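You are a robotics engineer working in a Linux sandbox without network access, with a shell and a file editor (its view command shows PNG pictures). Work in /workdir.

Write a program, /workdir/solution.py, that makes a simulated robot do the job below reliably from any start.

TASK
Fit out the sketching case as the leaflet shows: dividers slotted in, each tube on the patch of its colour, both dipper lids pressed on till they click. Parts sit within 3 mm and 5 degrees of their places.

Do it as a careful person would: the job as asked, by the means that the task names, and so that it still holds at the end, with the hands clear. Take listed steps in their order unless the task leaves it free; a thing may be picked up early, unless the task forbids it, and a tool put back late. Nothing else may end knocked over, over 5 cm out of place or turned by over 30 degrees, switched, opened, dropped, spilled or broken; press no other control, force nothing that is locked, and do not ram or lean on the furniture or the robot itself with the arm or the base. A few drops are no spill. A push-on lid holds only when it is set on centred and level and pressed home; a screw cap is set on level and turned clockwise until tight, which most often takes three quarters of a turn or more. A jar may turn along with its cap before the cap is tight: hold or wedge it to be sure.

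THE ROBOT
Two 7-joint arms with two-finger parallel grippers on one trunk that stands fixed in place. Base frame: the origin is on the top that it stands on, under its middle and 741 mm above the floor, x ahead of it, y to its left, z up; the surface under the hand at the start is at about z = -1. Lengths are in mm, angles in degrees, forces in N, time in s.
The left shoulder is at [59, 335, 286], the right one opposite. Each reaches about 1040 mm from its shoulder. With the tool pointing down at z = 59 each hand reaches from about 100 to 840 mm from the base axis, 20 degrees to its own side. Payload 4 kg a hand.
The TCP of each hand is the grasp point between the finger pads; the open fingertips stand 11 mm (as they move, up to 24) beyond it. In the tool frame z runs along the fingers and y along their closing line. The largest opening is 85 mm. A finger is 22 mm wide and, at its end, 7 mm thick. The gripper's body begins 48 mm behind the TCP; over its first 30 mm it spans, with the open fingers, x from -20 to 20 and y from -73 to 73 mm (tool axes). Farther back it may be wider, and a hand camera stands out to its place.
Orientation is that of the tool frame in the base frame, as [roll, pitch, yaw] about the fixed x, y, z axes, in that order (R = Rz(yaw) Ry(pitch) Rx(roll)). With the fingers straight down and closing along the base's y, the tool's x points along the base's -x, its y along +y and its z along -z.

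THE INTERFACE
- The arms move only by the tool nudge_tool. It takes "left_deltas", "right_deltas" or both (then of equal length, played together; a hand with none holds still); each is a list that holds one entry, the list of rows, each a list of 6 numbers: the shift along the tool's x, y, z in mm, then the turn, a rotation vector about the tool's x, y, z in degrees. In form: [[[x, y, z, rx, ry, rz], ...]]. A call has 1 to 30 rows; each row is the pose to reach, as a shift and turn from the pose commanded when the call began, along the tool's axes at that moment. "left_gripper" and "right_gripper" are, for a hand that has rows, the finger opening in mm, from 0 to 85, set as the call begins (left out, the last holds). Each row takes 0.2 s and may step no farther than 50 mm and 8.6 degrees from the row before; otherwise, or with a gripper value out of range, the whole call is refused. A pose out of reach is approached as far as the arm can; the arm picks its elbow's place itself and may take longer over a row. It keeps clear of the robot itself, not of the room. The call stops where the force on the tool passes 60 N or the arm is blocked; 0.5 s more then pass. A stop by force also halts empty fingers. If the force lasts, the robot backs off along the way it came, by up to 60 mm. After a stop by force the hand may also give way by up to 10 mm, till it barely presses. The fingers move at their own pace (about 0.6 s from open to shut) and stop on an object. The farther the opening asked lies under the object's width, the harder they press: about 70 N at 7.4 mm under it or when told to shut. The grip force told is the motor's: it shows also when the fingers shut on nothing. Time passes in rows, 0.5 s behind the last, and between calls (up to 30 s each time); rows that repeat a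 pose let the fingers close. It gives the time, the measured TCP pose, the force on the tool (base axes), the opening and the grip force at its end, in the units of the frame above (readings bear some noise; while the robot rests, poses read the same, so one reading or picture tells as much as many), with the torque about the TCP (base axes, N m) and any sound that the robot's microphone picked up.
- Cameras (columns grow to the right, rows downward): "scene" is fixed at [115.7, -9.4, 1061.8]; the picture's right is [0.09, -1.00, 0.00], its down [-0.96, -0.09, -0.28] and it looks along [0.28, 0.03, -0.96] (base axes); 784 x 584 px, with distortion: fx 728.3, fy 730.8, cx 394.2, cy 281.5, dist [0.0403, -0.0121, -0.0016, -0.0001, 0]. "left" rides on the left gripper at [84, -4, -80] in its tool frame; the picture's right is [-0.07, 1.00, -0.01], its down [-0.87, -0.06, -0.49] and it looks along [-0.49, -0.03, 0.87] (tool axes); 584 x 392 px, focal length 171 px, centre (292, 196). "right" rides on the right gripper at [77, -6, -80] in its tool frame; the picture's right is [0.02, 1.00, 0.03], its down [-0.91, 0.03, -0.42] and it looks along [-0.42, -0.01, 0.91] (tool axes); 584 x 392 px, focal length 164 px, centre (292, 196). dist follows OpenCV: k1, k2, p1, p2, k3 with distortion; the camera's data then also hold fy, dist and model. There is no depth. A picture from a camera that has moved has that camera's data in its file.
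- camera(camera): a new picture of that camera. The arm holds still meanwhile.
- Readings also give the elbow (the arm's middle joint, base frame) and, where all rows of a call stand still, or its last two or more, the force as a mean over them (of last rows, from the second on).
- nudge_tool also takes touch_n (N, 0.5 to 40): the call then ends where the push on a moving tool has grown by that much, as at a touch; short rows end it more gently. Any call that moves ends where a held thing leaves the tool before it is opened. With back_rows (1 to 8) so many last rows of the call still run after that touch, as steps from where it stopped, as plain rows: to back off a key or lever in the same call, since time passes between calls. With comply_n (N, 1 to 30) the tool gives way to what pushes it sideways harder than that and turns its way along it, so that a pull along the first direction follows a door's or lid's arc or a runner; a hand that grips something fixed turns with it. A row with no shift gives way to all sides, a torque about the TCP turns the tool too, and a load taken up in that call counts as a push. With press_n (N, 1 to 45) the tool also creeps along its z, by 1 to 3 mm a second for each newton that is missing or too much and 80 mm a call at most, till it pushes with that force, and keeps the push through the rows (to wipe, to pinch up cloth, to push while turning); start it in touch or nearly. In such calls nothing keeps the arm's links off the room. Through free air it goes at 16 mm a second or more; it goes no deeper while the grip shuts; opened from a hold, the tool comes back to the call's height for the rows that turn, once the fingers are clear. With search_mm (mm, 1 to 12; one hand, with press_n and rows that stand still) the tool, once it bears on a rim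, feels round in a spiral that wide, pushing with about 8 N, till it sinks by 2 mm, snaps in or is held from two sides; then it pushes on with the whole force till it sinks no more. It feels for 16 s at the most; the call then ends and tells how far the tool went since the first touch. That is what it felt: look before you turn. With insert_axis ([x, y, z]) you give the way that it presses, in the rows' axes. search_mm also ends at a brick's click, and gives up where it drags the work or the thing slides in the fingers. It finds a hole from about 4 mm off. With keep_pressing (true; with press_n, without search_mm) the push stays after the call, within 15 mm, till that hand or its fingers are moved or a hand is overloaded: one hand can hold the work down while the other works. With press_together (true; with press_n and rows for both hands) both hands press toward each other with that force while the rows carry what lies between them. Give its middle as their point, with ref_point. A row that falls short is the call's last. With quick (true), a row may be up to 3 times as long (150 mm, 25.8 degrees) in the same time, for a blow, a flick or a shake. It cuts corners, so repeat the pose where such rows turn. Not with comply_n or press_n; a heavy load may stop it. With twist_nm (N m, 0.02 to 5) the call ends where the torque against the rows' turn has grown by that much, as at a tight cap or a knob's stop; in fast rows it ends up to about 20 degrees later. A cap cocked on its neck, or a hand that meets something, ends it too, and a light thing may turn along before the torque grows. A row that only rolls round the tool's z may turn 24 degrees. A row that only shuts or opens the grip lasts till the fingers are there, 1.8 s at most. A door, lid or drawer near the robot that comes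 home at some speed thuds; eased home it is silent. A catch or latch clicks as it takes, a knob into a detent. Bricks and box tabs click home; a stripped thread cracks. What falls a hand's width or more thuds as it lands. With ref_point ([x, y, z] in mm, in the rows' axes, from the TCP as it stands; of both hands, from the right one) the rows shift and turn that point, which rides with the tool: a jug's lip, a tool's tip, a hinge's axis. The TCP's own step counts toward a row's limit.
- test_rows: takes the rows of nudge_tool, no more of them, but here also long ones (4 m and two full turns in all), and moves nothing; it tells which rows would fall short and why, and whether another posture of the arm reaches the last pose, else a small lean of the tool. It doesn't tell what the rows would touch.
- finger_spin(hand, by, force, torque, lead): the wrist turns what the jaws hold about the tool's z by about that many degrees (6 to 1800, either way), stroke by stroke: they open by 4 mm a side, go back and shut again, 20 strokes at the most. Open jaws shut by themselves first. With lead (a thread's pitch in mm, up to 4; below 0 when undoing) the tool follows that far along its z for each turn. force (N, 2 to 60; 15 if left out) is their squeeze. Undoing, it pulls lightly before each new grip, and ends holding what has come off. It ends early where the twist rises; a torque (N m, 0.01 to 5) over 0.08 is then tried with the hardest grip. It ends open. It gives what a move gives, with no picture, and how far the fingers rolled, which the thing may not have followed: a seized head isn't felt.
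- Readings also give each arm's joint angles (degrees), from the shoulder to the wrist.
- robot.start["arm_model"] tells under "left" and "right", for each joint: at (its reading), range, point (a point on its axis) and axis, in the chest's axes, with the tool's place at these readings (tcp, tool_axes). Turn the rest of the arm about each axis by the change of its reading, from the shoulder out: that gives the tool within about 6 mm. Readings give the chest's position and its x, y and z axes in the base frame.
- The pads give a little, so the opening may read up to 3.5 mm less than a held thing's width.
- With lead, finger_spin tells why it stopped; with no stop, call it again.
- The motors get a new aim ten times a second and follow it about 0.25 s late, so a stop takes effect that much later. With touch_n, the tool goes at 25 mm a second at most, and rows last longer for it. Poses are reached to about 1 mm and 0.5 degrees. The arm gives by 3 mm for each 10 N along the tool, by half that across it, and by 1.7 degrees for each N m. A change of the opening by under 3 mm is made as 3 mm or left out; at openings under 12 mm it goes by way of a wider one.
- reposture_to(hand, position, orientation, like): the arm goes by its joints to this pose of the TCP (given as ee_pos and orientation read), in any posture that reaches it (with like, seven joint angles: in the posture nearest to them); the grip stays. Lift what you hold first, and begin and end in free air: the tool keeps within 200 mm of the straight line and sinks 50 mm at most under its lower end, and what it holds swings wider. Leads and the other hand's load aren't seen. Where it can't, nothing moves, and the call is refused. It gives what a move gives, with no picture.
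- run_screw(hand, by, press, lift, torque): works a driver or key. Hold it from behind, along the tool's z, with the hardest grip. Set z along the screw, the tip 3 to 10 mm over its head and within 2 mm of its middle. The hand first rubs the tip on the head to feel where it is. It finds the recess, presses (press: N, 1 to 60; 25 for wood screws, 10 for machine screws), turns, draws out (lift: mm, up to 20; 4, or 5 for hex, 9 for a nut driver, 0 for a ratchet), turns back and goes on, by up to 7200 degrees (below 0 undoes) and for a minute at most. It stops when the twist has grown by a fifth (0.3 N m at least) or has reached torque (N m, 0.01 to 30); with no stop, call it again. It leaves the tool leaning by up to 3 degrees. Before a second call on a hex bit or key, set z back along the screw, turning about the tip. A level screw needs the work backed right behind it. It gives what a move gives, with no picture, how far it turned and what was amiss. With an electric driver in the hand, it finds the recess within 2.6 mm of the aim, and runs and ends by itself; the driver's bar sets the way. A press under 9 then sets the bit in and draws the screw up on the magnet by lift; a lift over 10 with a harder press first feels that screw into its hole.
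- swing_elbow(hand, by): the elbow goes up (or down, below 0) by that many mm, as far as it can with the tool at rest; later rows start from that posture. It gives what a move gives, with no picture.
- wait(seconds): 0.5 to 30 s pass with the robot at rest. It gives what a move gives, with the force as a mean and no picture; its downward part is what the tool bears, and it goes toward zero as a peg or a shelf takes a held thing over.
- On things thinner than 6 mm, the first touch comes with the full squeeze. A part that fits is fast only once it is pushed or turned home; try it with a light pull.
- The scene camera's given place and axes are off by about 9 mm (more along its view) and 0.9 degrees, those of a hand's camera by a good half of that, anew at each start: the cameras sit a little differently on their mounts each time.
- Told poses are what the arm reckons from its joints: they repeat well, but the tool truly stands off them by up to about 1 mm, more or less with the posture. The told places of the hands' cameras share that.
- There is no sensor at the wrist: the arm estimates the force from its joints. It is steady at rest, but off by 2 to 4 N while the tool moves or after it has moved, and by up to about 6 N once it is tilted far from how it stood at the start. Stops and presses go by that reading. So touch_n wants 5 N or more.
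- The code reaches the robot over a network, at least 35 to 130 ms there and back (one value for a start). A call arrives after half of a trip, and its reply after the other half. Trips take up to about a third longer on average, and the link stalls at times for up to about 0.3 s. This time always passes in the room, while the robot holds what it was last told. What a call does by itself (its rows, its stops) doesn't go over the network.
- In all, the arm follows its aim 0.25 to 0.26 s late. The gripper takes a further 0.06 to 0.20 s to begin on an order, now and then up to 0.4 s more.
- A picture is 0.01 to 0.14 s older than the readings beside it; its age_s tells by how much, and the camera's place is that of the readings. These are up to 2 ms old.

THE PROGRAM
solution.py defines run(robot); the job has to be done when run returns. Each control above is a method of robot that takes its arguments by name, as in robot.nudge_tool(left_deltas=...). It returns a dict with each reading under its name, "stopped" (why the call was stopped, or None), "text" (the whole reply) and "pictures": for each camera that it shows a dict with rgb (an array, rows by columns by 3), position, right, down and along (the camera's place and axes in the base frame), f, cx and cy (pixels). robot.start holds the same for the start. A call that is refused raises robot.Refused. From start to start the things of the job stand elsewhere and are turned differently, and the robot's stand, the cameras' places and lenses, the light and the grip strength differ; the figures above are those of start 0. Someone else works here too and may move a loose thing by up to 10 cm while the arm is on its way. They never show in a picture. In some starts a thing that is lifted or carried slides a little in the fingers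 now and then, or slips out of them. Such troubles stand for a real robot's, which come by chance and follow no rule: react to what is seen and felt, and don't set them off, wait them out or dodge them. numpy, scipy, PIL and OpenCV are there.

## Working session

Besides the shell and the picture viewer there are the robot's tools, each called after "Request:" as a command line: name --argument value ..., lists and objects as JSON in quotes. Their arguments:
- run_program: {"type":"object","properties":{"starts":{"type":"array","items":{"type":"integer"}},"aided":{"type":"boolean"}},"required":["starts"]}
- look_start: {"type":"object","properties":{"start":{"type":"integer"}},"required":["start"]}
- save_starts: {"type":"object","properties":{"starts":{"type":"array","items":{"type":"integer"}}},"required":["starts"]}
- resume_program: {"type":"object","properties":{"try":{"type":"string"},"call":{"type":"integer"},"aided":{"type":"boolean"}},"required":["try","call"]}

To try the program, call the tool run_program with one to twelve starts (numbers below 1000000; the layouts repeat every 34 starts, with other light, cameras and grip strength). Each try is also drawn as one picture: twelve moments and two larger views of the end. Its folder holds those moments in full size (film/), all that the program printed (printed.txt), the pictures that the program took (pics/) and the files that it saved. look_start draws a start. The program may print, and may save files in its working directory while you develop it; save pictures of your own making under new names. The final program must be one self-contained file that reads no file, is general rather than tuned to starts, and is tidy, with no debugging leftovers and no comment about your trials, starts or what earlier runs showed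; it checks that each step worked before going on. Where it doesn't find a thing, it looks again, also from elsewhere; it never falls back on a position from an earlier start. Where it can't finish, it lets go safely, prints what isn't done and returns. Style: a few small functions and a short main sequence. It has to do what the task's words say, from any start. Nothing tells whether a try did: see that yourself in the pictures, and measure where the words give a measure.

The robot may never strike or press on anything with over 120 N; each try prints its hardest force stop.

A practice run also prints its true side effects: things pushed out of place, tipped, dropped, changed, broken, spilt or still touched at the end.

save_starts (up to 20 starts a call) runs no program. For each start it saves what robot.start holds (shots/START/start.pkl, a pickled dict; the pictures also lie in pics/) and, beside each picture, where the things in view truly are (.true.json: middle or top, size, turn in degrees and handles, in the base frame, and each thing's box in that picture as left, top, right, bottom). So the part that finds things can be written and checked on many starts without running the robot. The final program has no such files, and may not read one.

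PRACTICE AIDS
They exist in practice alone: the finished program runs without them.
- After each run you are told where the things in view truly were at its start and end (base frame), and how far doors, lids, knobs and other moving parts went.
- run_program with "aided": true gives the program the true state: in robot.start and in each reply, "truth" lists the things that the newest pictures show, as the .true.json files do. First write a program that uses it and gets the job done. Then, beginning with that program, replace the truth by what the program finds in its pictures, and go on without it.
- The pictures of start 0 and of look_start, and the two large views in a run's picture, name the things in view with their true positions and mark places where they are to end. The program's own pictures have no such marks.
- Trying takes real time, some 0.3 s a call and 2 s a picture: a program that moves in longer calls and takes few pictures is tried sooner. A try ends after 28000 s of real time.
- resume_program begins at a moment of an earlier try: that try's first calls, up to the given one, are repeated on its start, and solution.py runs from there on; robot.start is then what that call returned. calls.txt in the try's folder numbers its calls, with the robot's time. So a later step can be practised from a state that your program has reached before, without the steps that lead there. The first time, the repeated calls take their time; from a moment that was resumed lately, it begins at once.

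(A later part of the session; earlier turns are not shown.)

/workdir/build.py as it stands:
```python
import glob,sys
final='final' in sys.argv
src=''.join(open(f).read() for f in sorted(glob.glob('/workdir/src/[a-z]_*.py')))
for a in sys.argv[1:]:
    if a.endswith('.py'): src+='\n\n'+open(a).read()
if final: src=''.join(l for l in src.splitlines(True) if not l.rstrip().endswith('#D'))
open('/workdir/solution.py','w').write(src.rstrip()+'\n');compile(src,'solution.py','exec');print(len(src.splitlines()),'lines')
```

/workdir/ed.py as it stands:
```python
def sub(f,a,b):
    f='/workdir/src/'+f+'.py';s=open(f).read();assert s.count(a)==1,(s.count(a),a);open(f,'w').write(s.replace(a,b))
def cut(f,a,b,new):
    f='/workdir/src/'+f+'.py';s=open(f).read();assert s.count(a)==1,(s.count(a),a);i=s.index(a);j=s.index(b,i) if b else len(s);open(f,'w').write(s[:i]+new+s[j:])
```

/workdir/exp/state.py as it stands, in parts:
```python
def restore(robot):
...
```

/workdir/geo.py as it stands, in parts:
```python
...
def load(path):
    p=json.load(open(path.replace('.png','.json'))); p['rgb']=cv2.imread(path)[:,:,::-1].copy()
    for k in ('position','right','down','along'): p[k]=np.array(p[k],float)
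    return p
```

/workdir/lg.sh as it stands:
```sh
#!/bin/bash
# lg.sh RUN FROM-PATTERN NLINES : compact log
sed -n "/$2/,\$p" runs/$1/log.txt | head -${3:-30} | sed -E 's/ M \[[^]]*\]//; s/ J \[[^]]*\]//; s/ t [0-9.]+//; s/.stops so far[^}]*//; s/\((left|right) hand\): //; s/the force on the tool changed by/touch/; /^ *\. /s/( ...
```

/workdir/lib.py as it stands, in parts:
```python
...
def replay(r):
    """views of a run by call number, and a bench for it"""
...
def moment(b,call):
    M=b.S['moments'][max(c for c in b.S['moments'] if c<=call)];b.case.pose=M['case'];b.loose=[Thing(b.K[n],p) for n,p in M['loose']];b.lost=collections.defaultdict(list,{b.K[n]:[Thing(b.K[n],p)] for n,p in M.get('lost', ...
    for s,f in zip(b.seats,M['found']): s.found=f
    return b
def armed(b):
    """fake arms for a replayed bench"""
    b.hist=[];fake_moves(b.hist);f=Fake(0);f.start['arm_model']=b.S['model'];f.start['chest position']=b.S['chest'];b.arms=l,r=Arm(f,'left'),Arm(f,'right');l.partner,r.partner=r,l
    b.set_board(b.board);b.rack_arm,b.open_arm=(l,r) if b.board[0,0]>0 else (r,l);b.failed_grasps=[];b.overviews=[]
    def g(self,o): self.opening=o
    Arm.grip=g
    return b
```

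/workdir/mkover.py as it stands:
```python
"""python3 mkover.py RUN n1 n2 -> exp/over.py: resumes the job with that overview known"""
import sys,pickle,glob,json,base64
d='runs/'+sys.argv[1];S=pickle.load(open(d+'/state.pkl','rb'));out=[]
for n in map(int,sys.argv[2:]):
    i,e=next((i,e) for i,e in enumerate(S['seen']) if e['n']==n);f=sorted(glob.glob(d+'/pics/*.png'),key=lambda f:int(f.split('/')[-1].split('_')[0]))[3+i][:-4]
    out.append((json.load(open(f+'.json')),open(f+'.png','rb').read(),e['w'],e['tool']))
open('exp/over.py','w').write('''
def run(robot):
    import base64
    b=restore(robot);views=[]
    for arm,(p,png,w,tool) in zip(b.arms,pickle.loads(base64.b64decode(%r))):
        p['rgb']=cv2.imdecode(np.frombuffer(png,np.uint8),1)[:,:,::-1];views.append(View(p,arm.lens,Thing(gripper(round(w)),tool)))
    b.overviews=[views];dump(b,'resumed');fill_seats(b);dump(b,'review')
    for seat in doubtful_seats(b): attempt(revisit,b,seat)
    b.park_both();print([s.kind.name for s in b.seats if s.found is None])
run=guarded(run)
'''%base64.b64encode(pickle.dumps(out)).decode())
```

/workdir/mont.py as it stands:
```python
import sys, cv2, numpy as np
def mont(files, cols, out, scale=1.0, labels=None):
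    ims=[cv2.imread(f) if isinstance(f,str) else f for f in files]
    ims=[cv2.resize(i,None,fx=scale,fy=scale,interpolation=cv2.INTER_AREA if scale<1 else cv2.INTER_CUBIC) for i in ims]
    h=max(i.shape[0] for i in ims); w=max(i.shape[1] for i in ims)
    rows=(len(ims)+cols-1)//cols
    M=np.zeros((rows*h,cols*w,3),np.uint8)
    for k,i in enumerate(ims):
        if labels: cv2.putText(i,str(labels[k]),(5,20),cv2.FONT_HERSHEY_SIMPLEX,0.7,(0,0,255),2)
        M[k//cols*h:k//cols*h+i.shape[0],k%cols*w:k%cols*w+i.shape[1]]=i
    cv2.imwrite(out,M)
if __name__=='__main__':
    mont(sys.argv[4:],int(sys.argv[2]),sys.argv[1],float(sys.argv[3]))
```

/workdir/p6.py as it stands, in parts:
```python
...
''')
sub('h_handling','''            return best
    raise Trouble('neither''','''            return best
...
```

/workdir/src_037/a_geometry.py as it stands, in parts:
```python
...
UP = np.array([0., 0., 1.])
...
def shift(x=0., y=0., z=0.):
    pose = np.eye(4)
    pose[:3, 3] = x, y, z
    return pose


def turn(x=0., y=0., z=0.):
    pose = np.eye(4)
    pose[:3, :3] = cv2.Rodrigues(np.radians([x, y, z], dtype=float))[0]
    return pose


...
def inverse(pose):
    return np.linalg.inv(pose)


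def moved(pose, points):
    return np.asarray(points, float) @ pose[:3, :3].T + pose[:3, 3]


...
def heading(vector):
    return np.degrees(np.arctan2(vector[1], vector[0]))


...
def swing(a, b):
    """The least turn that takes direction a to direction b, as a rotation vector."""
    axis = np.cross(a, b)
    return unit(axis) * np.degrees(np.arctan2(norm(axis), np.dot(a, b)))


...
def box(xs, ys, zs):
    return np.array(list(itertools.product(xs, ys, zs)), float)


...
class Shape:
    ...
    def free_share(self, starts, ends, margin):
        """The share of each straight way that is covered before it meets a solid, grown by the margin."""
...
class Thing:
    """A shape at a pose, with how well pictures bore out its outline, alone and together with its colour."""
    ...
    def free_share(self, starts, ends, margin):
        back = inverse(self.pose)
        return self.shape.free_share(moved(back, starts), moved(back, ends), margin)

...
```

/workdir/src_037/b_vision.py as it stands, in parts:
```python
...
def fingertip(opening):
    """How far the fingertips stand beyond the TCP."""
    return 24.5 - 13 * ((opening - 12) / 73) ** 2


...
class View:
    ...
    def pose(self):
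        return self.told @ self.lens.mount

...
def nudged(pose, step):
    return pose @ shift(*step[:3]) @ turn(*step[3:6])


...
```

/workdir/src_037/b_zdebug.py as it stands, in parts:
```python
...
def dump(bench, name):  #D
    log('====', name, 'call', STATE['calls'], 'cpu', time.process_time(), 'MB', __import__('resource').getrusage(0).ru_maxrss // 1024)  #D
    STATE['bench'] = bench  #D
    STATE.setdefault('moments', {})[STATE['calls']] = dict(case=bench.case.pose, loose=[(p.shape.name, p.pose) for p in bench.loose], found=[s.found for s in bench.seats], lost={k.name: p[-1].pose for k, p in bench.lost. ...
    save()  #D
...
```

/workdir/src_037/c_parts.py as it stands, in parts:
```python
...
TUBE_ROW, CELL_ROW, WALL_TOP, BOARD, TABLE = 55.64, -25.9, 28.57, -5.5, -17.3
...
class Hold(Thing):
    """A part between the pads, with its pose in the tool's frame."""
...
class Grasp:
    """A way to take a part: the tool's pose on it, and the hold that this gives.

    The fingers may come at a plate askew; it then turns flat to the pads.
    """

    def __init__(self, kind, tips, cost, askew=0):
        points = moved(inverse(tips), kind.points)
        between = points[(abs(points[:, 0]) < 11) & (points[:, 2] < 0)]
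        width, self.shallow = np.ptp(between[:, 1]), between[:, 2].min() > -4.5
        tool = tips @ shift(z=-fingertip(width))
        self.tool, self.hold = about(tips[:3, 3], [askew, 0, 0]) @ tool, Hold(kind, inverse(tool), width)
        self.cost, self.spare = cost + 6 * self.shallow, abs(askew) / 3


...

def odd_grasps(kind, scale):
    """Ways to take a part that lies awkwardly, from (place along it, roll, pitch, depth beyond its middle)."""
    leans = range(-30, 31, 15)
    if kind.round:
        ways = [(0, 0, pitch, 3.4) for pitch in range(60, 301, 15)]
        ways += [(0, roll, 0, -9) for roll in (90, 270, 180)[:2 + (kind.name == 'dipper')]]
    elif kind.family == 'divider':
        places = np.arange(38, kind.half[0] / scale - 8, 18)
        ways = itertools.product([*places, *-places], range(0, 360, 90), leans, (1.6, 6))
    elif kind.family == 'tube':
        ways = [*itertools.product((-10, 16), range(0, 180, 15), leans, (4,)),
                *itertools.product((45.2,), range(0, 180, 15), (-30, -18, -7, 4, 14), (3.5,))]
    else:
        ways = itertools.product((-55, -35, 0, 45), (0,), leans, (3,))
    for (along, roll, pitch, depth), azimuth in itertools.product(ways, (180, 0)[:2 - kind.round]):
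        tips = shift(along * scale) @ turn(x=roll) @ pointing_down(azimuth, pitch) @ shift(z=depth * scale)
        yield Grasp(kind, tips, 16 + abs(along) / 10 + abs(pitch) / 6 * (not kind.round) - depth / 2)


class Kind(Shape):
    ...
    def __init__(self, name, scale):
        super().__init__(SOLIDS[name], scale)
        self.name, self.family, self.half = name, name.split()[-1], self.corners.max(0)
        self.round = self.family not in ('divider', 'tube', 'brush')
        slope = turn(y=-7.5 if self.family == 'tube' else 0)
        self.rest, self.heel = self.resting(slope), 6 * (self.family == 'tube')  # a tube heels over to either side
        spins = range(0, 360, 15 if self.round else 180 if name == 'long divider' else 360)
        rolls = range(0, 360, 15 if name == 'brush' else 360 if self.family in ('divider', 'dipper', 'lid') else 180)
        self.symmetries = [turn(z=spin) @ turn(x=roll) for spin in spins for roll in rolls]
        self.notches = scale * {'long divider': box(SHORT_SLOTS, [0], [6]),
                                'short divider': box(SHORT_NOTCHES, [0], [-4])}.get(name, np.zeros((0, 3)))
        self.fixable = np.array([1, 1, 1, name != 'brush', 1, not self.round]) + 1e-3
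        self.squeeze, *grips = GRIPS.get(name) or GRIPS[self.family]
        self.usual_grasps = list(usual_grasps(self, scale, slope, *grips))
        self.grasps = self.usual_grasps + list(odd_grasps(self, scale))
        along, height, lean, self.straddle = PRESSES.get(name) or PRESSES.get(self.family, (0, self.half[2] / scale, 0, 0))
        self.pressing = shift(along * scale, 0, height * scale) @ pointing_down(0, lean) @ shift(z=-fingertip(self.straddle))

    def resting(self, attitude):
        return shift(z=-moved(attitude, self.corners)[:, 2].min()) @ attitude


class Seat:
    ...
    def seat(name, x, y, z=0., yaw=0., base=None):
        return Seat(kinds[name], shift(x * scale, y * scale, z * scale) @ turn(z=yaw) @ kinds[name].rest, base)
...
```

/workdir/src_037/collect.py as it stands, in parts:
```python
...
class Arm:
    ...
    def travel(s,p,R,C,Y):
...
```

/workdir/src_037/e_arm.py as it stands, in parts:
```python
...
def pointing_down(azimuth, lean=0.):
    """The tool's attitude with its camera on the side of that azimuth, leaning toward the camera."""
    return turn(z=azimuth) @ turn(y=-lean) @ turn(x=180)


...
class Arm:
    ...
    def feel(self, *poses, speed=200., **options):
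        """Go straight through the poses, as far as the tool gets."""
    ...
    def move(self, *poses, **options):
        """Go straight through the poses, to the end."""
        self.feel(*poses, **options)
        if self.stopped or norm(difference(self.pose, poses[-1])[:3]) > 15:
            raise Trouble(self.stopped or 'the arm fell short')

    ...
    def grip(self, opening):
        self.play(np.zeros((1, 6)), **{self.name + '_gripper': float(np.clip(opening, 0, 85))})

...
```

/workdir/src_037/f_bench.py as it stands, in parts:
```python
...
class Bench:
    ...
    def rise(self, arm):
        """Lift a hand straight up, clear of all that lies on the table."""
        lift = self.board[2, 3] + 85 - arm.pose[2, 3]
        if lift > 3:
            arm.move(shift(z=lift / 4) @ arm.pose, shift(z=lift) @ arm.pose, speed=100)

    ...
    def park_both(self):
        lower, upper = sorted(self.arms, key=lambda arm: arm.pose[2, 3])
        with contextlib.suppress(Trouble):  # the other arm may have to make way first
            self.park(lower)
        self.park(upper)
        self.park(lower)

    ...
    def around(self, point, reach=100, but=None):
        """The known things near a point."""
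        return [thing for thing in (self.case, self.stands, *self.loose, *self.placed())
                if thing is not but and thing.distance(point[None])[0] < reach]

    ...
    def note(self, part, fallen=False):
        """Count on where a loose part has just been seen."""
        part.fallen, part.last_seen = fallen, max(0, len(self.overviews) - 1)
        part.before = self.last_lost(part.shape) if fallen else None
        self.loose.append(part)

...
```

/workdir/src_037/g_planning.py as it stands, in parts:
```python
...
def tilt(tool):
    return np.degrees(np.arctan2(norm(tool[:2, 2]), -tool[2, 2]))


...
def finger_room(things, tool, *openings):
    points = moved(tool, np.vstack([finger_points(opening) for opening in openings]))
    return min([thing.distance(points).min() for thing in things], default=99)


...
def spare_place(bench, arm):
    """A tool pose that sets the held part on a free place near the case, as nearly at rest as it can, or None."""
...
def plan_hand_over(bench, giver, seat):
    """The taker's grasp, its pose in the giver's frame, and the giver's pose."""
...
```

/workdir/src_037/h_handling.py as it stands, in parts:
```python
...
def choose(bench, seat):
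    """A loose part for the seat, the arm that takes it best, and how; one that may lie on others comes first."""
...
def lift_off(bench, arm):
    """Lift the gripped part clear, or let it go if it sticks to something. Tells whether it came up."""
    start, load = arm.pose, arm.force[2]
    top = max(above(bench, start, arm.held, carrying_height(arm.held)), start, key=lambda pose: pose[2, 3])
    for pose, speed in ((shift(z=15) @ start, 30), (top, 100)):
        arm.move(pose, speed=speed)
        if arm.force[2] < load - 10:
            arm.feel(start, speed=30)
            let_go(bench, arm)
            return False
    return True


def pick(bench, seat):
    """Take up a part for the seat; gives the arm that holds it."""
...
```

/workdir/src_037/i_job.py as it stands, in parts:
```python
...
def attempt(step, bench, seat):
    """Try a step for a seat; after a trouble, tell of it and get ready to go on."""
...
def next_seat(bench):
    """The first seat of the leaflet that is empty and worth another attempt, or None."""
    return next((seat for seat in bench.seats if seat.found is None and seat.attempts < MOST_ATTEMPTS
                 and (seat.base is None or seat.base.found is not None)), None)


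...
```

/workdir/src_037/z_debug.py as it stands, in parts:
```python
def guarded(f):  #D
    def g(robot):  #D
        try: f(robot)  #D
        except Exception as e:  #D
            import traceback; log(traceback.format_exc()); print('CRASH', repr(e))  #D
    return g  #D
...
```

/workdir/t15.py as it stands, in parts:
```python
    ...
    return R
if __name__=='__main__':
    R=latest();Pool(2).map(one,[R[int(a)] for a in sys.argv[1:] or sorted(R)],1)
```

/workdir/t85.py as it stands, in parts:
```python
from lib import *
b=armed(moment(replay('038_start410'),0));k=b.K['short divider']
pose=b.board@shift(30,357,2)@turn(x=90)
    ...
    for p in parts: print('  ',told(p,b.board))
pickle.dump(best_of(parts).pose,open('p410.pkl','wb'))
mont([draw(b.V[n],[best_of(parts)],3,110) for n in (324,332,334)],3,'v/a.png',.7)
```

```bash
cd /workdir && python3 - <<'E'
from ed import *
sub('c_parts','''    The fingers may come at a plate askew; it then turns flat to the pads.
    """

    def __init__(self, kind, tips, cost, askew=0):
        points = moved(inverse(tips), kind.points)
        between = points[(abs(points[:, 0]) < 11) & (points[:, 2] < 0)]
        width, self.shallow = np.ptp(between[:, 1]), between[:, 2].min() > -4.5
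''','''    The fingers may come at a plate askew; it then turns flat to the pads.
    """

    def __init__(self, kind, tips, cost, askew=0, shallow=False):
        points = moved(inverse(tips), kind.points)
        between = points[(abs(points[:, 0]) < 11) & (points[:, 2] < 0)]
        width, depth = np.ptp(between[:, 1]), -between[:, 2].min()
        self.shallow = shallow or depth < 4.5
''')
sub('c_parts','cost + 6 * self.shallow, abs(askew) / 3','cost + 6 * self.shallow, abs(askew) * min(depth, 18) / 54')
sub('c_parts','''def odd_grasps(kind, scale):
''','''def plate_grasps(kind, scale):
    """Ways to take a fallen divider by its faces or by its edges; if it leans, the fingers need not lean as far."""
    ways = [(roll, 0, depth, -depth / 2) for roll in (0, 90) for depth in (1.6, 6)]  # roll, askew, depth, cost
    ways += [(0, askew, -3, 6 + abs(askew) / 4) for askew in (-24, -12, 12, 24)]
    ways += [(90 + lean, 0, 1.8 + .173 * abs(lean), abs(lean) / 3) for lean in (-30, -15, 15, 30)]
    places = [(28, 14)] + [(along, along / 10) for along in np.arange(38, kind.half[0] / scale - 8, 18)]
    for (roll, askew, depth, cost), (along, extra), end, side, pitch, azimuth in itertools.product(
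            ways, places, (1, -1), (0, 180), range(-30, 31, 15), (180, 0)):
        if not pitch or not (askew or roll % 90):
            tips = shift(end * along * scale) @ turn(x=side + roll) @ pointing_down(azimuth, pitch) @ shift(z=depth * scale)
            yield Grasp(kind, tips, 16 + cost + extra + abs(pitch) / 6, askew, shallow=roll % 90 > 0)


def odd_grasps(kind, scale):
''')
sub('c_parts','''    elif kind.family == 'divider':
        places = np.arange(38, kind.half[0] / scale - 8, 18)
        ways = itertools.product([*places, *-places], range(0, 360, 90), leans, (1.6, 6))
''','')
sub('c_parts',"list(odd_grasps(self, scale))","list((plate_grasps if self.family == 'divider' else odd_grasps)(self, scale))")
sub('h_handling',"start, load = arm.pose, arm.force[2]","start, load = arm.pose, min(arm.force[2], 1.5)")
E
cat > t87.py <<'E'
from lib import *
b=armed(moment(replay('038_start410'),0));k=b.K['short divider'];seat=b.seats[5];sc=b.scale
def test(name,pose,k=k,seat=seat):
    for a in b.arms: a.held=None
    b.park_both();part=Thing(k,pose);b.note(part,True);t=time.time()
    try:
        _,arm,p=choose(b,seat);h=p.grasp.hold;T=inverse(h.pose)@shift(z=fingertip(h.width));things=b.around(part.position,120,part)
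        s='%s cost %.0f open %.0f w %.1f tilt %s along %.0f sh %d floor %.1f room %.1f wall %.1f'%(arm.name[0],p.cost,p.opening,h.width,swing(-UP,(inverse(b.board)@p.tool)[:3,2])[:2].round(),T[0,3],p.grasp.shallow,*(finger_room(x,p.tool,p.opening) for x in([b.ground],things,[arm.room])))
        arm.held=Hold(k,h.pose,h.width);arm.opening=h.width
        lean=min(tilt(seat.pose@y@inverse(h.pose)) for y in k.symmetries);s+=' lean %.0f'%lean
        if lean>32:
            try: plan_hand_over(b,arm,seat);s+=' over'
            except Trouble: s+=' NO-OVER '+str(spare_place(b,arm) is not None)
    except Trouble as e: s=str(e)
    if part in b.loose: b.loose.remove(part)
    print(name,s,'%.0fs'%(time.time()-t),flush=True)
if __name__=='__main__':
  test('410',pickle.load(open('p410.pkl','rb')))
  for y in (347.8,308.3):
    for roll in (-126,126,-54,54):
        test((y,roll),b.board@shift(29.4*sc,y*sc,BOARD*sc)@k.resting(turn(x=roll)))
E
time python3 t87.py
```

```text
410 l cost 84 open 24 w 3.9 tilt [30.  0.] along 29 sh 0 floor 1.8 room 4.4 wall 53.8 lean 180 over 3s
(347.8, -126) l cost 84 open 24 w 3.9 tilt [30. -0.] along 29 sh 0 floor 1.0 room 5.6 wall 51.4 lean 180 over 3s
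(347.8, 126) l cost 130 open 38 w 22.0 tilt [6. 0.] along 29 sh 1 floor -0.1 room 6.6 wall 8.9 lean 120 over 2s
(347.8, -54) l cost 130 open 38 w 22.0 tilt [6. 0.] along 29 sh 1 floor -0.1 room 6.6 wall 8.9 lean 60 NO-OVER True 4s
(347.8, 54) l cost 46 open 24 w 3.9 tilt [30.  0.] along 29 sh 0 floor 1.0 room 5.6 wall 51.4 lean 0 3s
(308.3, -126) l cost 84 open 24 w 3.9 tilt [30. -0.] along 29 sh 0 floor 1.0 room 5.6 wall 92.2 lean 180 over 3s
(308.3, 126) l cost 130 open 38 w 22.0 tilt [6. 0.] along 29 sh 1 floor -0.1 room 6.6 wall 49.7 lean 120 over 3s
(308.3, -54) l cost 130 open 38 w 22.0 tilt [6. 0.] along 29 sh 1 floor -0.1 room 6.6 wall 49.7 lean 60 NO-OVER True 5s
(308.3, 54) l cost 46 open 24 w 3.9 tilt [30.  0.] along 29 sh 0 floor 1.0 room 5.6 wall 92.2 lean 0 3s
real	0m28.891s
user	0m28.041s
sys	0m0.049s
```

```bash
cd /workdir && python3 - <<'E'
from ed import *
sub('c_parts',"abs(lean) / 3) for lean","abs(lean) / 6) for lean")
sub('c_parts',"[(28, 14)]","[(28, 10)]")
E
cat > t88.py <<'E'
from t87 import *
rng=np.random.default_rng(int(sys.argv[1]))
def rest(k,pose):
    """drop onto ground, stands and case: local minimum of height over small tilts and shifts"""
    things=[b.ground,b.stands,b.case];P=np.r_[k.points,box(np.linspace(-1,1,30)*k.half[0],[-k.half[1],k.half[1]],np.linspace(-.7,.7,5)*k.half[2])]
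    def down(T):
        p=moved(T,P);return shift(z=30-120*min(t.free_share(p+30*UP,p-90*UP,0).min() for t in things))@T
    T=down(pose)
    for i in range(250):
        s=rng.choice([1,.3]);U=down(nudged(T,s*rng.normal(0,[.3,.6,.6,5,1,1])))
        if U[2,3]<T[2,3]-.01: T=U
    return T
for i in range(16):
    kk,ss=(k,seat)
    T=rest(kk,b.board@shift(30+rng.normal(0,12),rng.uniform(180,372),40)@turn(z=rng.normal(0,6)+180*rng.integers(2))@turn(x=rng.uniform(0,360)))
    p=inverse(b.board)@T;test('%s yaw %.0f pitch %.0f roll %.0f:'%(p[:3,3].round(),heading(p[:,0]),np.degrees(np.arcsin(p[2,0])),np.degrees(np.arctan2(p[2,1],p[2,2]))),T,kk,ss)
E
(timeout 550 python3 t88.py 1 > o1.txt 2>&1 & timeout 550 python3 t88.py 2 > o2.txt 2>&1; wait); cat o1.txt o2.txt | sed 's/  */ /g' | cut -c1-170
```

```text
[ 35. 363. 14.] yaw -174 pitch -0 roll 90: l cost 74 open 39 w 23.4 tilt [15. 1.] along 29 sh 1 floor 10.2 room 8.6 wall 22.5 lean 105 over 4s
[ 14. 193. 6.] yaw -179 pitch 6 roll -90: l cost 56 open 39 w 23.2 tilt [-0. 6.] along 39 sh 0 floor 9.6 room 7.9 wall 167.4 lean 90 over 6s
[ 24. 266. 13.] yaw -12 pitch 6 roll -136: l cost 61 open 20 w 3.9 tilt [ 42. -14.] along 39 sh 0 floor 5.9 room 4.0 wall 119.3 lean 180 over 4s
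[ 30. 236. 6.] yaw -172 pitch -0 roll 179: l cost 59 open 20 w 3.9 tilt [1. 0.] along 77 sh 0 floor 5.0 room 3.5 wall 136.7 lean 180 over 8s
[ 31. 302. 17.] yaw 0 pitch 0 roll 162: l cost 68 open 22 w 3.9 tilt [-6. -0.] along 39 sh 0 floor 23.8 room 6.3 wall 50.0 lean 180 over 8s
[ 23. 273. 6.] yaw -179 pitch 0 roll -23: l cost 8 open 24 w 3.9 tilt [12. 0.] along 6 sh 0 floor 1.0 room 19.1 wall 105.9 lean 0 0s
[ 37. 274. 12.] yaw -173 pitch 4 roll -121: l cost 59 open 39 w 23.2 tilt [31. 7.] along 39 sh 0 floor 2.1 room 4.3 wall 130.2 lean 90 over 4s
[ 11. 180. 6.] yaw -179 pitch -0 roll -178: l cost 55 open 20 w 3.9 tilt [-2. -0.] along -39 sh 0 floor 4.8 room 6.4 wall 128.2 lean 180 over 9s
[ 16. 295. 14.] yaw 169 pitch -0 roll 90: l cost 55 open 39 w 23.2 tilt [-0. 0.] along -39 sh 0 floor 15.3 room 6.1 wall 70.7 lean 90 over 6s
[ 50. 307. 14.] yaw 178 pitch -0 roll 93: l cost 55 open 39 w 23.2 tilt [-3. 0.] along 39 sh 0 floor 14.0 room 15.1 wall 47.0 lean 90 over 6s
[ 41. 194. 5.] yaw -2 pitch 6 roll 90: l cost 56 open 39 w 23.2 tilt [-0. -6.] along 39 sh 0 floor 9.1 room 8.8 wall 102.1 lean 90 over 7s
[ 38. 299. 14.] yaw -172 pitch -0 roll -90: l cost 61 open 39 w 23.2 tilt [-0. -0.] along 29 sh 0 floor 15.3 room 10.8 wall 63.5 lean 90 over 6s
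[ 40. 356. 6.] yaw 3 pitch -0 roll -156: l cost 60 open 20 w 3.9 tilt [24. 1.] along -39 sh 0 floor 3.1 room 5.0 wall 46.9 lean 180 over 5s
[ 25. 233. -3.] yaw -178 pitch 0 roll -90: l cost 75 open 39 w 23.2 tilt [0. 0.] along 77 sh 1 floor 2.0 room 4.4 wall 128.9 lean 90 over 5s
[ 31. 298. 14.] yaw 8 pitch -0 roll 90: l cost 61 open 39 w 23.2 tilt [-0. -0.] along -29 sh 0 floor 15.3 room 4.8 wall 64.0 lean 90 over 5s
[ 18. 354. 14.] yaw 7 pitch -2 roll 113: l cost 58 open 39 w 23.2 tilt [22. 5.] along 39 sh 0 floor 3.3 room 5.4 wall 32.8 lean 90 over 4s
[ 31. 233. -4.] yaw 2 pitch -0 roll -90: l cost 80 open 39 w 23.2 tilt [0. 0.] along -29 sh 1 floor 1.9 room 5.7 wall 127.7 lean 90 over 5s
[ 37. 360. 3.] yaw -0 pitch -0 roll -127: l cost 77 open 24 w 3.9 tilt [29. 0.] along 77 sh 0 floor 1.3 room 4.5 wall 51.0 lean 180 over 3s
[ 46. 209. 6.] yaw -167 pitch -6 roll 91: l cost 61 open 39 w 23.2 tilt [-3. 9.] along 40 sh 0 floor 4.9 room 11.4 wall 153.1 lean 90 over 7s
[ 20. 233. -3.] yaw 177 pitch -0 roll 89: l cost 78 open 39 w 23.2 tilt [ 1. -0.] along -39 sh 1 floor 1.6 room 4.9 wall 117.3 lean 90 over 5s
[ 25. 188. -4.] yaw -179 pitch -0 roll -90: l cost 83 open 29 w 23.2 tilt [0. 0.] along -39 sh 1 floor 0.7 room 3.5 wall 113.2 lean 90 over 5s
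[ 30. 227. 6.] yaw -3 pitch 0 roll -0: l cost 0 open 20 w 3.9 tilt [-0. 0.] along 6 sh 0 floor 4.2 room 24.2 wall 134.6 lean 0 0s
[ 19. 191. 4.] yaw -4 pitch -0 roll -40: l cost 24 open 17 w 3.9 tilt [-19. 1.] along 6 sh 0 floor -0.6 room 19.2 wall 147.9 lean 0 2s
[ 39. 244. 11.] yaw -5 pitch -4 roll -52: l cost 65 open 39 w 23.2 tilt [ 35. -16.] along -39 sh 0 floor 1.4 room 7.7 wall 155.7 lean 90 over 13s
[ 19. 263. 16.] yaw 11 pitch -7 roll -144: l cost 62 open 15 w 3.9 tilt [34. 13.] along 39 sh 0 floor 1.8 room 3.9 wall 113.9 lean 180 over 6s
[ 29. 319. 15.] yaw -175 pitch -7 roll 148: l cost 65 open 20 w 3.9 tilt [33. -3.] along -29 sh 0 floor 8.9 room 6.3 wall 86.0 lean 180 over 5s
[ 34. 363. 5.] yaw -1 pitch 0 roll -35: neither hand can take it 6s
[ 6. 268. 14.] yaw -1 pitch 0 roll -92: l cost 55 open 39 w 23.2 tilt [-2. -0.] along 39 sh 0 floor 14.2 room 19.8 wall 88.4 lean 90 over 6s
[ 43. 198. 5.] yaw 175 pitch -6 roll -90: l cost 56 open 39 w 23.2 tilt [-1. -6.] along -39 sh 0 floor 9.0 room 9.6 wall 99.8 lean 90 over 7s
[ 25. 368. 11.] yaw -179 pitch 0 roll 49: l cost 75 open 39 w 23.4 tilt [26. 1.] along 77 sh 1 floor 2.7 room 3.2 wall 30.0 lean 75 over 4s
[ 18. 357. 5.] yaw -180 pitch -0 roll 149: l cost 63 open 15 w 3.9 tilt [31. 0.] along -39 sh 0 floor 2.0 room 6.0 wall 54.5 lean 180 over 4s
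[ 29. 212. -4.] yaw -4 pitch -0 roll -90: l cost 77 open 39 w 23.2 tilt [0. 0.] along 39 sh 1 floor 1.8 room 5.9 wall 109.2 lean 90 over 5s
```

```bash
cd /workdir && python3 - <<'E'
from ed import *
sub('c_parts',"for askew in (-24, -12, 12, 24)]","for askew in range(-48, 49, 12)]")
E
cat > t89.py <<'E'
from t87 import *
test('410',pickle.load(open('p410.pkl','rb')))
test('lean',b.board@shift(34,363,BOARD*sc)@k.resting(turn(x=-35)))
for y in (347.8,):
    for roll in (-126,126,-54,54):
        test((y,roll),b.board@shift(29.4*sc,y*sc,BOARD*sc)@k.resting(turn(x=roll)))
for y in (249.3,328,367.6):
    for yaw in (0,180): test((y,yaw),b.board@shift(29.4*sc,y*sc-2*(y>360),14.5)@turn(z=yaw))
S=b.S;S['moments'][0]['lost']={'short divider':b.board@shift(30.6,377.9,15)};pickle.dump(S,open('runs/038_start410/state.pkl','wb'))
E
python3 t89.py && python3 mkresume.py 038_start410 0 && python3 mkover.py 038_start410 312 313 && sed -i 's/fill_seats(b);dump(b,.review.)/seat=next_seat(b)/; s/    for seat in doubtful_seats(b): attempt(revisit,b,seat)/    while seat.found is None and seat.attempts<5: attempt(fill,b,seat)/; s/b.park_both();print(.*/print(seat.found is not None, seat.attempts)/' exp/over.py && tail -4 exp/over.py | cut -c1-200 && python3 build.py exp/state.py exp/over.py
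```

```text
410 l cost 80 open 24 w 3.9 tilt [30.  0.] along 29 sh 0 floor 1.8 room 4.4 wall 53.8 lean 180 over 3s
lean l cost 48 open 27 w 3.9 tilt [13.  0.] along 29 sh 0 floor 8.9 room 3.0 wall 17.9 lean 0 6s
(347.8, -126) l cost 80 open 24 w 3.9 tilt [30. -0.] along 29 sh 0 floor 1.0 room 5.6 wall 51.4 lean 180 over 3s
(347.8, 126) l cost 121 open 38 w 22.0 tilt [6. 0.] along 29 sh 1 floor -0.1 room 6.6 wall 8.9 lean 120 over 3s
(347.8, -54) l cost 121 open 38 w 22.0 tilt [6. 0.] along 29 sh 1 floor -0.1 room 6.6 wall 8.9 lean 60 NO-OVER True 5s
(347.8, 54) l cost 42 open 24 w 3.9 tilt [30.  0.] along 29 sh 0 floor 1.0 room 5.6 wall 51.4 lean 0 3s
(249.3, 0) l cost 0 open 20 w 3.9 tilt [-0.  0.] along 6 sh 0 floor 12.9 room 25.6 wall 104.6 lean 0 0s
(249.3, 180) l cost 2 open 20 w 3.9 tilt [-0.  0.] along 6 sh 0 floor 12.9 room 25.6 wall 104.6 lean 0 0s
(328, 0) l cost 0 open 20 w 3.9 tilt [-0.  0.] along 6 sh 0 floor 12.9 room 25.6 wall 23.2 lean 0 0s
(328, 180) l cost 2 open 20 w 3.9 tilt [-0.  0.] along 6 sh 0 floor 12.9 room 25.6 wall 23.2 lean 0 0s
(367.6, 0) l cost 7 open 25 w 3.9 tilt [14.  0.] along 6 sh 0 floor 8.5 room 25.3 wall 6.6 lean 0 0s
(367.6, 180) l cost 9 open 25 w 3.9 tilt [14. -0.] along 6 sh 0 floor 8.5 room 25.3 wall 6.6 lean 0 0s
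state of call 0
    b.overviews=[views];dump(b,'resumed');seat=next_seat(b)
    while seat.found is None and seat.attempts<5: attempt(fill,b,seat)
    print(seat.found is not None, seat.attempts)
run=guarded(run)
2015 lines
```

```bash
cd /workdir && python3 - <<'E'
from ed import *
sub('c_parts',"6 + abs(askew) / 4)","6 + askew ** 2 / 40)")
E
python3 t89.py | head -6 && python3 build.py exp/state.py exp/over.py
```

```text
410 l cost 82 open 17 w 3.9 tilt [42.  0.] along -29 sh 0 floor 0.7 room 4.6 wall 59.7 lean 180 over 3s
lean l cost 93 open 27 w 3.9 tilt [13.  0.] along 29 sh 0 floor 8.9 room 3.0 wall 17.9 lean 0 6s
(347.8, -126) l cost 88 open 12 w 3.9 tilt [42.  0.] along 29 sh 0 floor 1.4 room 2.6 wall 59.1 lean 180 over 3s
(347.8, 126) l cost 121 open 38 w 22.0 tilt [6. 0.] along 29 sh 1 floor -0.1 room 6.6 wall 8.9 lean 120 over 3s
(347.8, -54) l cost 121 open 38 w 22.0 tilt [6. 0.] along 29 sh 1 floor -0.1 room 6.6 wall 8.9 lean 60 NO-OVER True 4s
(347.8, 54) l cost 50 open 12 w 3.9 tilt [42.  0.] along 29 sh 0 floor 1.4 room 2.6 wall 59.1 lean 0 3s
2015 linesTraceback (most recent call last):
  File "/workdir/t89.py", line 8, in <module>
    for yaw in (0,180): test((y,yaw),b.board@shift(29.4*sc,y*sc-2*(y>360),14.5)@turn(z=yaw))
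                        ~~~~^^^^^^^^^^^^^^^^^^^^^^^^^^^^^^^^^^^^^^^^^^^^^^^^^^^^^^^^^^^^^^^^
  File "/workdir/t87.py", line 16, in test
    print(name,s,'%.0fs'%(time.time()-t),flush=True)
    ~~~~~^^^^^^^^^^^^^^^^^^^^^^^^^^^^^^^^^^^^^^^^^^^
BrokenPipeError: [Errno 32] Broken pipe
Exception ignored on flushing sys.stdout:
BrokenPipeError: [Errno 32] Broken pipe
```

```bash
cd /workdir && python3 - <<'E'
from ed import *
sub('c_parts',"6 + askew ** 2 / 40)","6 + abs(askew / 12) ** 3)")
E
python3 t89.py > o1.txt; head -6 o1.txt; python3 build.py exp/state.py exp/over.py
```

```text
410 l cost 79 open 17 w 3.9 tilt [42.  0.] along -29 sh 0 floor 0.7 room 4.6 wall 59.7 lean 180 over 3s
lean l cost 100 open 27 w 3.9 tilt [13.  0.] along 29 sh 0 floor 8.9 room 3.0 wall 17.9 lean 0 7s
(347.8, -126) l cost 82 open 24 w 3.9 tilt [30. -0.] along 29 sh 0 floor 1.0 room 5.6 wall 51.4 lean 180 over 3s
(347.8, 126) l cost 121 open 38 w 22.0 tilt [6. 0.] along 29 sh 1 floor -0.1 room 6.6 wall 8.9 lean 120 over 3s
(347.8, -54) l cost 121 open 38 w 22.0 tilt [6. 0.] along 29 sh 1 floor -0.1 room 6.6 wall 8.9 lean 60 NO-OVER True 5s
(347.8, 54) l cost 44 open 24 w 3.9 tilt [30.  0.] along 29 sh 0 floor 1.0 room 5.6 wall 51.4 lean 0 2s
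2015 lines
```

Request:
resume_program --try "038_start410" --call 290 --aided true

```text
start 410: the program ran to its end; ended at 592 s after 56 calls; force stops 0; side effects: none; picture: runs/040_start410/film.png
truly, at the start (base frame, mm): long divider middle [470.0, 179.0, 29.0], turned -5.0 degrees; long divider middle [473.0, 216.0, 29.0], turned 175.0 degrees; short divider middle [477.0, 257.0, 29.0], turned -5.0 degrees; short divider middle [480.0, 298.0, 29.0], turned -5.0 degrees; short divider middle [484.0, 338.0, 29.0], turned -5.0 degrees; short divider middle [487.0, 378.0, 29.0], turned -5.0 degrees; yellow gouache tube middle [295.0, -334.0, 22.0], turned -10.0 degrees; red gouache tube middle [596.0, -354.0, 17.0], turned 112.0 degrees; blue gouache tube middle [233.0, -321.0, 22.0], turned 144.0 degrees; green gouache tube middle [463.0, -328.0, 22.0], turned -135.0 degrees; white gouache tube middle [380.0, -349.0, 22.0], turned 48.0 degrees; water dipper middle [202.0, -305.0, 26.0], turned -73.0 degrees; travel brush middle [326.0, 318.0, 24.0], turned 85.0 degrees; water dipper middle [213.0, -246.0, 26.0], turned -18.0 degrees; travel brush middle [275.0, 322.0, 24.0], turned 85.0 degrees; round sponge middle [527.0, -262.0, 23.0]
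truly, at the end (base frame, mm): long divider middle [426.0, 4.0, 27.0], turned -95.0 degrees; long divider middle [371.0, 9.0, 27.0], turned 85.0 degrees; short divider middle [445.0, -79.0, 27.0], turned -5.0 degrees; short divider middle [449.0, -25.0, 27.0], turned -5.0 degrees; short divider middle [454.0, 29.0, 27.0], turned -5.0 degrees; short divider middle [458.0, 83.0, 27.0], turned -5.0 degrees; yellow gouache tube middle [295.0, -334.0, 22.0], turned -10.0 degrees; red gouache tube middle [596.0, -354.0, 16.0], turned 113.0 degrees; green gouache tube middle [463.0, -328.0, 22.0], turned -135.0 degrees; white gouache tube middle [380.0, -349.0, 22.0], turned 48.0 degrees; travel brush middle [326.0, 318.0, 24.0], turned 85.0 degrees; water dipper middle [213.0, -246.0, 26.0], turned -18.0 degrees; travel brush middle [275.0, 322.0, 24.0], turned 85.0 degrees; round sponge middle [527.0, -262.0, 23.0]; low-tack tape roll middle [229.0, 15.0, 21.0], turned -56.0 degrees; dipper lid middle [217.0, -175.0, 16.0], turned 88.0 degrees
True 1
```

```bash
cd /workdir && ./lg.sh 040_start410 "plan\|gripped\|hold\|HANDOVER\|SEAT\|down\|seen\|examined\|SECOND" 30 150; grep -B3 -A4 "^gripped" runs/040_start410/log.txt | grep " F \[" | cut -c1-125 | head -7; cat > exp/lean.py <<'E'
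def run(robot):
    b=restore(robot);dump(b,'x');seat=next_seat(b);k=seat.kind
    b.note(Thing(k,b.board@shift(32.2,357.8,2.9)@turn(x=-126)),True)
    arm=pick(b,seat)
    tool=b.board@shift(32.2,268.95*b.scale,5)@turn(x=-130)@inverse(arm.held.pose)
    arm.travel(shift(z=60)@tool,2);arm.feel(tool,touch_n=6);arm.held=None;arm.grip(14);arm.move(arm.pose@shift(z=-20),speed=30);b.rise(arm)
    k.grasps=[g for g in k.grasps if g.hold.width>10]
    b.note(Thing(k,b.board@shift(32.2,268.95*b.scale,2.9)@turn(x=-126)),True)
    while seat.found is None and seat.attempts<5: attempt(fill,b,seat)
    print(seat.found is not None, seat.attempts)
run=guarded(run)
E
python3 build.py exp/state.py exp/lean.py
```

```text
examined [ 32.5 360. -6. ] [5, 7] short divider [ 32.5 357.6 2.7] yaw -0.1 tilt [-125.3 0.6] support 0.67 true [ 0. 0. -0.] tilt 124
amount 60.62
plan left 81.4 11.82 tilt 42.67
 . 10 l [ 0.3 314.6 339.5] az -0.1 [-0.1 0.1] F [2.1 0.9 0.9] w 12.0 0.1  
 . 11 l [-36.4 366.6 99.7] az -0.3 [42.5 -0.3] F [-0.3 1.7 0.7] w 12.0 0.1  
 . 12 picture
 . 13 l [-49.4 331.3 162.8] az 1.6 [20.5 6.5] F [0.3 1.2 0.6] w 12.0 0.0  
 . 14 l [ -7.6 292.6 84.7] az 0.0 [0.1 0.2] F [0.3 1.2 1. ] w 12.0 0.0  
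 . 15 picture
 . 16 l [-25.6 301.3 152.3] az 1.3 [19.9 7.0] F [0.1 0. 0.6] w 12.0 0.0  
 . 17 l [ 3.0 301.6 75.0] az 0.0 [42.4 -0.2] F [-0.5 1.5 1.1] w 12.0 0.0  
 . 18 picture
seen short divider [ 32.7 357.8 2. ] yaw 0.1 tilt [-125. -0.2] support 0.69 moved [ 0.21 0.45 0.55 0.37 -0.29 0.04] [0.19 0.69] last 0.72 3
 . 19 l [ 3.6 314.3 47.2] az 0.1 [43.4 0.1] F [-0.9 0.4 1. ] w 12.0 0.0  
 . 20 l [ 3.7 339.2 21.2] az -0.3 [42.9 -0.3] F [0.2 0.5 1.1] w 12.0 0.0  
 . 21 l [ 4. 340.7 23.1] az -0.2 [43.3 -0.2] F [-0.3 2.5 4.2] w 4.0 54.9  
gripped short divider 0.07 54.9
 . 22 l [ 4.2 339.2 36.2] az -0.3 [42.9 -0.3] F [-1.4 1.4 -0.1] w 4.0 55.1  
 . 23 l [ 3.9 340.6 116.1] az 0.0 [43.2 0.0] F [-0.4 0.7 0.3] w 4.0 54.9  
 . 24 picture
hold [-0.01 0.12 0.03 0.24 0.04 -0.41] 0.71 slid [-2.04 -0.2 5.89 0.14 1.01 -0.38] 0.76 w 0.07 54.9
truehold short divider [-0.63 -0.43 -1.42] tilt 136 136.8
 . 25 l [ 3.7 340.7 207.3] az 0.0 [43.2 0.0] F [-0.4 0.1 0.5] w 4.0 55.4  
 . 26 l [-250.1 93.4 149.8] az 88.1 [-21.3 52.5] F [1.1 0.2 0.3] w 4.0 54.9  
 . 27 l [-40.3 -60.0 239.9] az -175.7 [-89.4 -6.6] F [1.1 1.6 1.9] w 4.0 55.1  
 . 28 l [-40.0 -59.6 149.3] az -175.7 [-89.5 -6.6] F [ 1. -0.9 3.4] w 4.0 55.0  
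 . 29 r [ 0.2 -499.7 340.2] az 0.0 [0.2 0. ] F [-0.6 0.3 0.6] w 20.4 0.0  
 . 30 r [-104.6 -194.4 198.5] az 4.5 [89.7 7.1] F [-0.5 2.2 -0.6] w 20.4 0.1  
 . 31 picture
 . 32 r [-104.2 -194.4 98.0] az 4.5 [89.8 7.1] F [-0.3 1.3 0.2] w 20.4 0.1  
 . 19 l t 532.8 [ 3.69 314.37 47.28] az 0.14 [43.4 0.18] F [-0.9 0.4 1. ] M [-0.3 -0.45 0.33] w 12.0 0.0 J [ 34 47 5 108 43 5
 . 20 l t 535.0 [ 3.72 339.25 21.28] az -0.36 [42.9 -0.35] F [0.2 0.5 1.1] M [-0.06 -0.21 0.27] w 12.0 0.0 J [ 33 50 7 111 47
 . 21 l t 536.1 [ 4. 340.77 23.18] az -0.26 [43.3 -0.28] F [-0.3 2.5 4.2] M [ 0.14 -0.47 0.08] w 4.0 54.9 J [ 33 50 8 111 47 
 . 22 l t 537.5 [ 4.22 339.29 36.28] az -0.36 [42.9 -0.35] F [-1.4 1.4 -0.1] M [-0.25 -0.44 0.03] w 4.0 55.1 J [ 32 48 7 111 
 . 23 l t 539.2 [ 3.91 340.67 116.18] az 0.04 [43.2 0.03] F [-0.4 0.7 0.3] M [-0.22 -0.2 0.09] w 4.0 54.9 J [ 32 37 6 110 43 
 . 36 r t 561.2 [ -89.19 -144.72 147.98] az 4.54 [89.82 7.13] F [-0.7 1.2 0.2] M [ 0.12 0.14 -0.12] w 20.4 0.3 J [-32 66 -10 
 . 37 r t 563.4 [ -91.34 -108.78 148.08] az 4.14 [90.06 6.52] F [-1.1 1.9 -1.1] M [ 0.26 0.17 -0.14] w 20.4 0.0 J [-28 68 -14
2016 lines
```

Request:
resume_program --try "038_start410" --call 290 --aided true

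```text
start 410: the program ran to its end; ended at 1169 s after 236 calls; force stops 0; side effects: none; picture: runs/041_start410/film.png
truly, at the start (base frame, mm): long divider middle [470.0, 179.0, 29.0], turned -5.0 degrees; long divider middle [473.0, 216.0, 29.0], turned 175.0 degrees; short divider middle [477.0, 257.0, 29.0], turned -5.0 degrees; short divider middle [480.0, 298.0, 29.0], turned -5.0 degrees; short divider middle [484.0, 338.0, 29.0], turned -5.0 degrees; short divider middle [487.0, 378.0, 29.0], turned -5.0 degrees; yellow gouache tube middle [295.0, -334.0, 22.0], turned -10.0 degrees; red gouache tube middle [596.0, -354.0, 17.0], turned 112.0 degrees; blue gouache tube middle [233.0, -321.0, 22.0], turned 144.0 degrees; green gouache tube middle [463.0, -328.0, 22.0], turned -135.0 degrees; white gouache tube middle [380.0, -349.0, 22.0], turned 48.0 degrees; water dipper middle [202.0, -305.0, 26.0], turned -73.0 degrees; travel brush middle [326.0, 318.0, 24.0], turned 85.0 degrees; water dipper middle [213.0, -246.0, 26.0], turned -18.0 degrees; travel brush middle [275.0, 322.0, 24.0], turned 85.0 degrees; round sponge middle [527.0, -262.0, 23.0]
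truly, at the end (base frame, mm): long divider middle [426.0, 4.0, 27.0], turned -95.0 degrees; long divider middle [371.0, 8.0, 27.0], turned 85.0 degrees; short divider middle [445.0, -79.0, 27.0], turned -5.0 degrees; short divider middle [449.0, -25.0, 27.0], turned -5.0 degrees; short divider middle [454.0, 28.0, 27.0], turned -5.0 degrees; short divider middle [478.0, 276.0, 21.0], turned -1.0 degrees; yellow gouache tube middle [295.0, -334.0, 22.0], turned -10.0 degrees; red gouache tube middle [596.0, -354.0, 16.0], turned 113.0 degrees; blue gouache tube middle [233.0, -321.0, 22.0], turned 144.0 degrees; green gouache tube middle [463.0, -328.0, 22.0], turned -135.0 degrees; white gouache tube middle [380.0, -349.0, 22.0], turned 48.0 degrees; water dipper middle [202.0, -305.0, 26.0], turned -73.0 degrees; travel brush middle [326.0, 318.0, 24.0], turned 85.0 degrees; water dipper middle [213.0, -246.0, 26.0], turned -18.0 degrees; travel brush middle [275.0, 322.0, 24.0], turned 85.0 degrees; round sponge middle [527.0, -262.0, 23.0]
False 5
```

```bash
cd /workdir; grep -v "^ *\. " runs/041_start410/log.txt | grep -v "^case\|^amount\|^changes\|true" | cut -c1-150 | head -50; grep -B3 -A3 "^gripped" runs/041_start410/log.txt | grep " F \[" | sed 's/ M \[[^]]*\]//; s/ J \[[^]]*\]//' | cut -c1-160 | sed -n 6,30p
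```

```text
==== x call 0 cpu 1.35 MB 96
plan left 81.32 11.82 tilt 42.0
seen short divider [ 32.7 357.7 2.2] yaw 0.0 tilt [-125. -0.1] support 0.70 moved [ 0.45 0.66 0.35 1.03 -0.05 0. ] [0.24 0.7 ] last 0.68 3
gripped short divider 0.07 54.8
hold [-0.01 0.33 0.04 0.25 0.05 -0.36] 0.65 slid [ 4.61 -0.07 6.6 0.11 2.01 -0.28] 0.77 w 0.07 55.6
hold [-0. 0.28 0.04 0.24 0.06 -0.38] 0.68 slid [ 4.69 -0.14 6.44 0.14 1.89 -0.27] 0.76 w 0.07 55.0
plan left 113.59 38.03 tilt 6.0
seen short divider [ 32.2 276.4 3.6] yaw -0.0 tilt [-125.5 0.6] support 0.71 moved [-0.04 0.54 -1.87 0.5 0.21 -0.23] [0.36 0.71] last 0.71 3
gripped short divider -8.73 0.1
hold [ 0.02 -0.04 0.14 -0. -0.38 -0.06] 0.07 slid [-4.76 2.18 1.62 0.06 -5.1 5.27] 0.16 w -9.33 0.0
TROUBLE short divider it is not in the fingers
==== retry call 39 cpu 8.62 MB 116
TROUBLE short divider neither hand can take it
==== retry call 89 cpu 72.34 MB 188
TROUBLE short divider neither hand can take it
==== retry call 138 cpu 138.61 MB 202
TROUBLE short divider neither hand can take it
==== retry call 187 cpu 205.25 MB 214
TROUBLE short divider neither hand can take it
==== retry call 236 cpu 272.13 MB 229
 . 34 l t 538.6 [ 61.09 277.39 19.18] az 0.04 [-5.3 -0.4] F [0.9 1.7 4.3] w 38.0 0.3  
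 . 35 l t 539.8 [ 61.29 277.41 19.58] az -0.06 [-5.2 -0.39] F [1.4 1.2 5.5] w 13.3 0.0  
 . 36 l t 540.6 [ 61.29 277.41 19.58] az -0.06 [-5.2 -0.39] F [1.4 1.2 5.5] w 13.3 0.1  
 . 37 l t 541.9 [ 61.32 277.11 33.18] az 0.04 [-5.3 -0.5] F [1.3 1.6 0.5] w 12.7 0.1  
 . 38 l t 543.5 [ 61.01 278.39 110.98] az 0.04 [-5.3 -0.4] F [1.2 0.7 1.4] w 12.7 0.0  
```

```bash
cd /workdir && grep "^examined\|^found\|^  not" runs/041_start410/log.txt | cut -c1-190 | head -14; grep -B6 "^gripped" runs/041_start410/log.txt | grep " F \[" | sed 's/ M \[[^]]*\]//; s/ J \[[^]]*\]//' | cut -c1-160 | tail -5
```

```text
examined [ 94. 279. -6.] [45, 47, 49, 51] short divider [ 86.4 278.7 6.5] yaw 3.5 tilt [ -25.1 -178.1] support 0.38 true [-55. 1. -1.] tilt 180
examined [-257. 351. 33.] [54, 59] short divider [-262. 352. 15.6] yaw -179.5 tilt [85.5 0.9] support 0.06 true [ 287. -100. -10.] tilt 180
examined [-33.5 273. -6. ] [64, 66, 68, 70] short divider [-24.1 272.6 6.6] yaw 3.6 tilt [120.6 133.3] support 0.42 true [56. -2. -1.] tilt 180
examined [ 95.5 268.5 -6. ] [73, 75, 77, 79] short divider [ 86.7 278.7 7.1] yaw 3.5 tilt [-173.1 -46.6] support 0.46 true [-55. 1. -2.] tilt 180
examined [ 31. 276. -6.] [82, 84, 86, 88] short divider [ 31.5 276. 6.5] yaw 3.6 tilt [-177.7 -22. ] support 0.61 true [-0. -1. -1.] tilt 180
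examined [ 94. 279. -6.] [94, 96, 98, 100] short divider [ 86.2 279.5 6.2] yaw 3.5 tilt [-174.5 -18.7] support 0.27 true [-55. 0. -1.] tilt 180
examined [-257. 351. 33.] [103, 108] short divider [-262.8 355.3 21.3] yaw -175.6 tilt [-73.2 -5. ] support 0.06 true [ 287. -103. -16.] tilt 180
examined [-33.5 273. -6. ] [113, 115, 117, 119] short divider [-28.2 272.5 6.5] yaw 3.6 tilt [ 70.9 165.3] support 0.35 true [60. -2. -1.] tilt 180
examined [ 95.5 268.5 -6. ] [122, 124, 126, 128] short divider [ 86.7 278.6 6.9] yaw 3.5 tilt [-175.8 -35.4] support 0.47 true [-55. 1. -1.] tilt 180
examined [ 31. 276. -6.] [131, 133, 135, 137] short divider [ 31.7 275.7 6.5] yaw 3.6 tilt [-177.9 -19.7] support 0.70 true [-0. -0. -1.] tilt 180
examined [ 94. 279. -6.] [143, 145, 147, 149] short divider [ 93. 279.4 6.1] yaw -176.6 tilt [-175.2 -18. ] support 0.25 true [-62. 1. -0.] tilt 180
examined [-257. 351. 33.] [152, 157] short divider [-263. 358.8 15.7] yaw -176.5 tilt [-87.9 -5.6] support 0.08 true [ 287. -106. -10.] tilt 180
examined [-33.5 273. -6. ] [162, 164, 166, 168] short divider [-23.5 272.6 6.4] yaw 3.5 tilt [ -8.7 179.5] support 0.42 true [55. -1. -1.] tilt 180
examined [ 95.5 268.5 -6. ] [171, 173, 175, 177] short divider [ 86.7 278.7 6.4] yaw 3.5 tilt [-172.1 -49.6] support 0.47 true [-55. 1. -1.] tilt 180
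 . 12 l t 505.9 [ 3.92 338.06 23.38] az -0.16 [43.5 -0.04] F [-0.9 1. 4.7] w 4.0 54.8  
 . 33 l t 536.2 [ 60.98 281.39 56.08] az -0.06 [-5.7 -0.19] F [1.6 1.3 1.1] w 38.0 0.0  
 . 34 l t 538.6 [ 61.09 277.39 19.18] az 0.04 [-5.3 -0.4] F [0.9 1.7 4.3] w 38.0 0.3  
 . 35 l t 539.8 [ 61.29 277.41 19.58] az -0.06 [-5.2 -0.39] F [1.4 1.2 5.5] w 13.3 0.0  
 . 36 l t 540.6 [ 61.29 277.41 19.58] az -0.06 [-5.2 -0.39] F [1.4 1.2 5.5] w 13.3 0.1  
```

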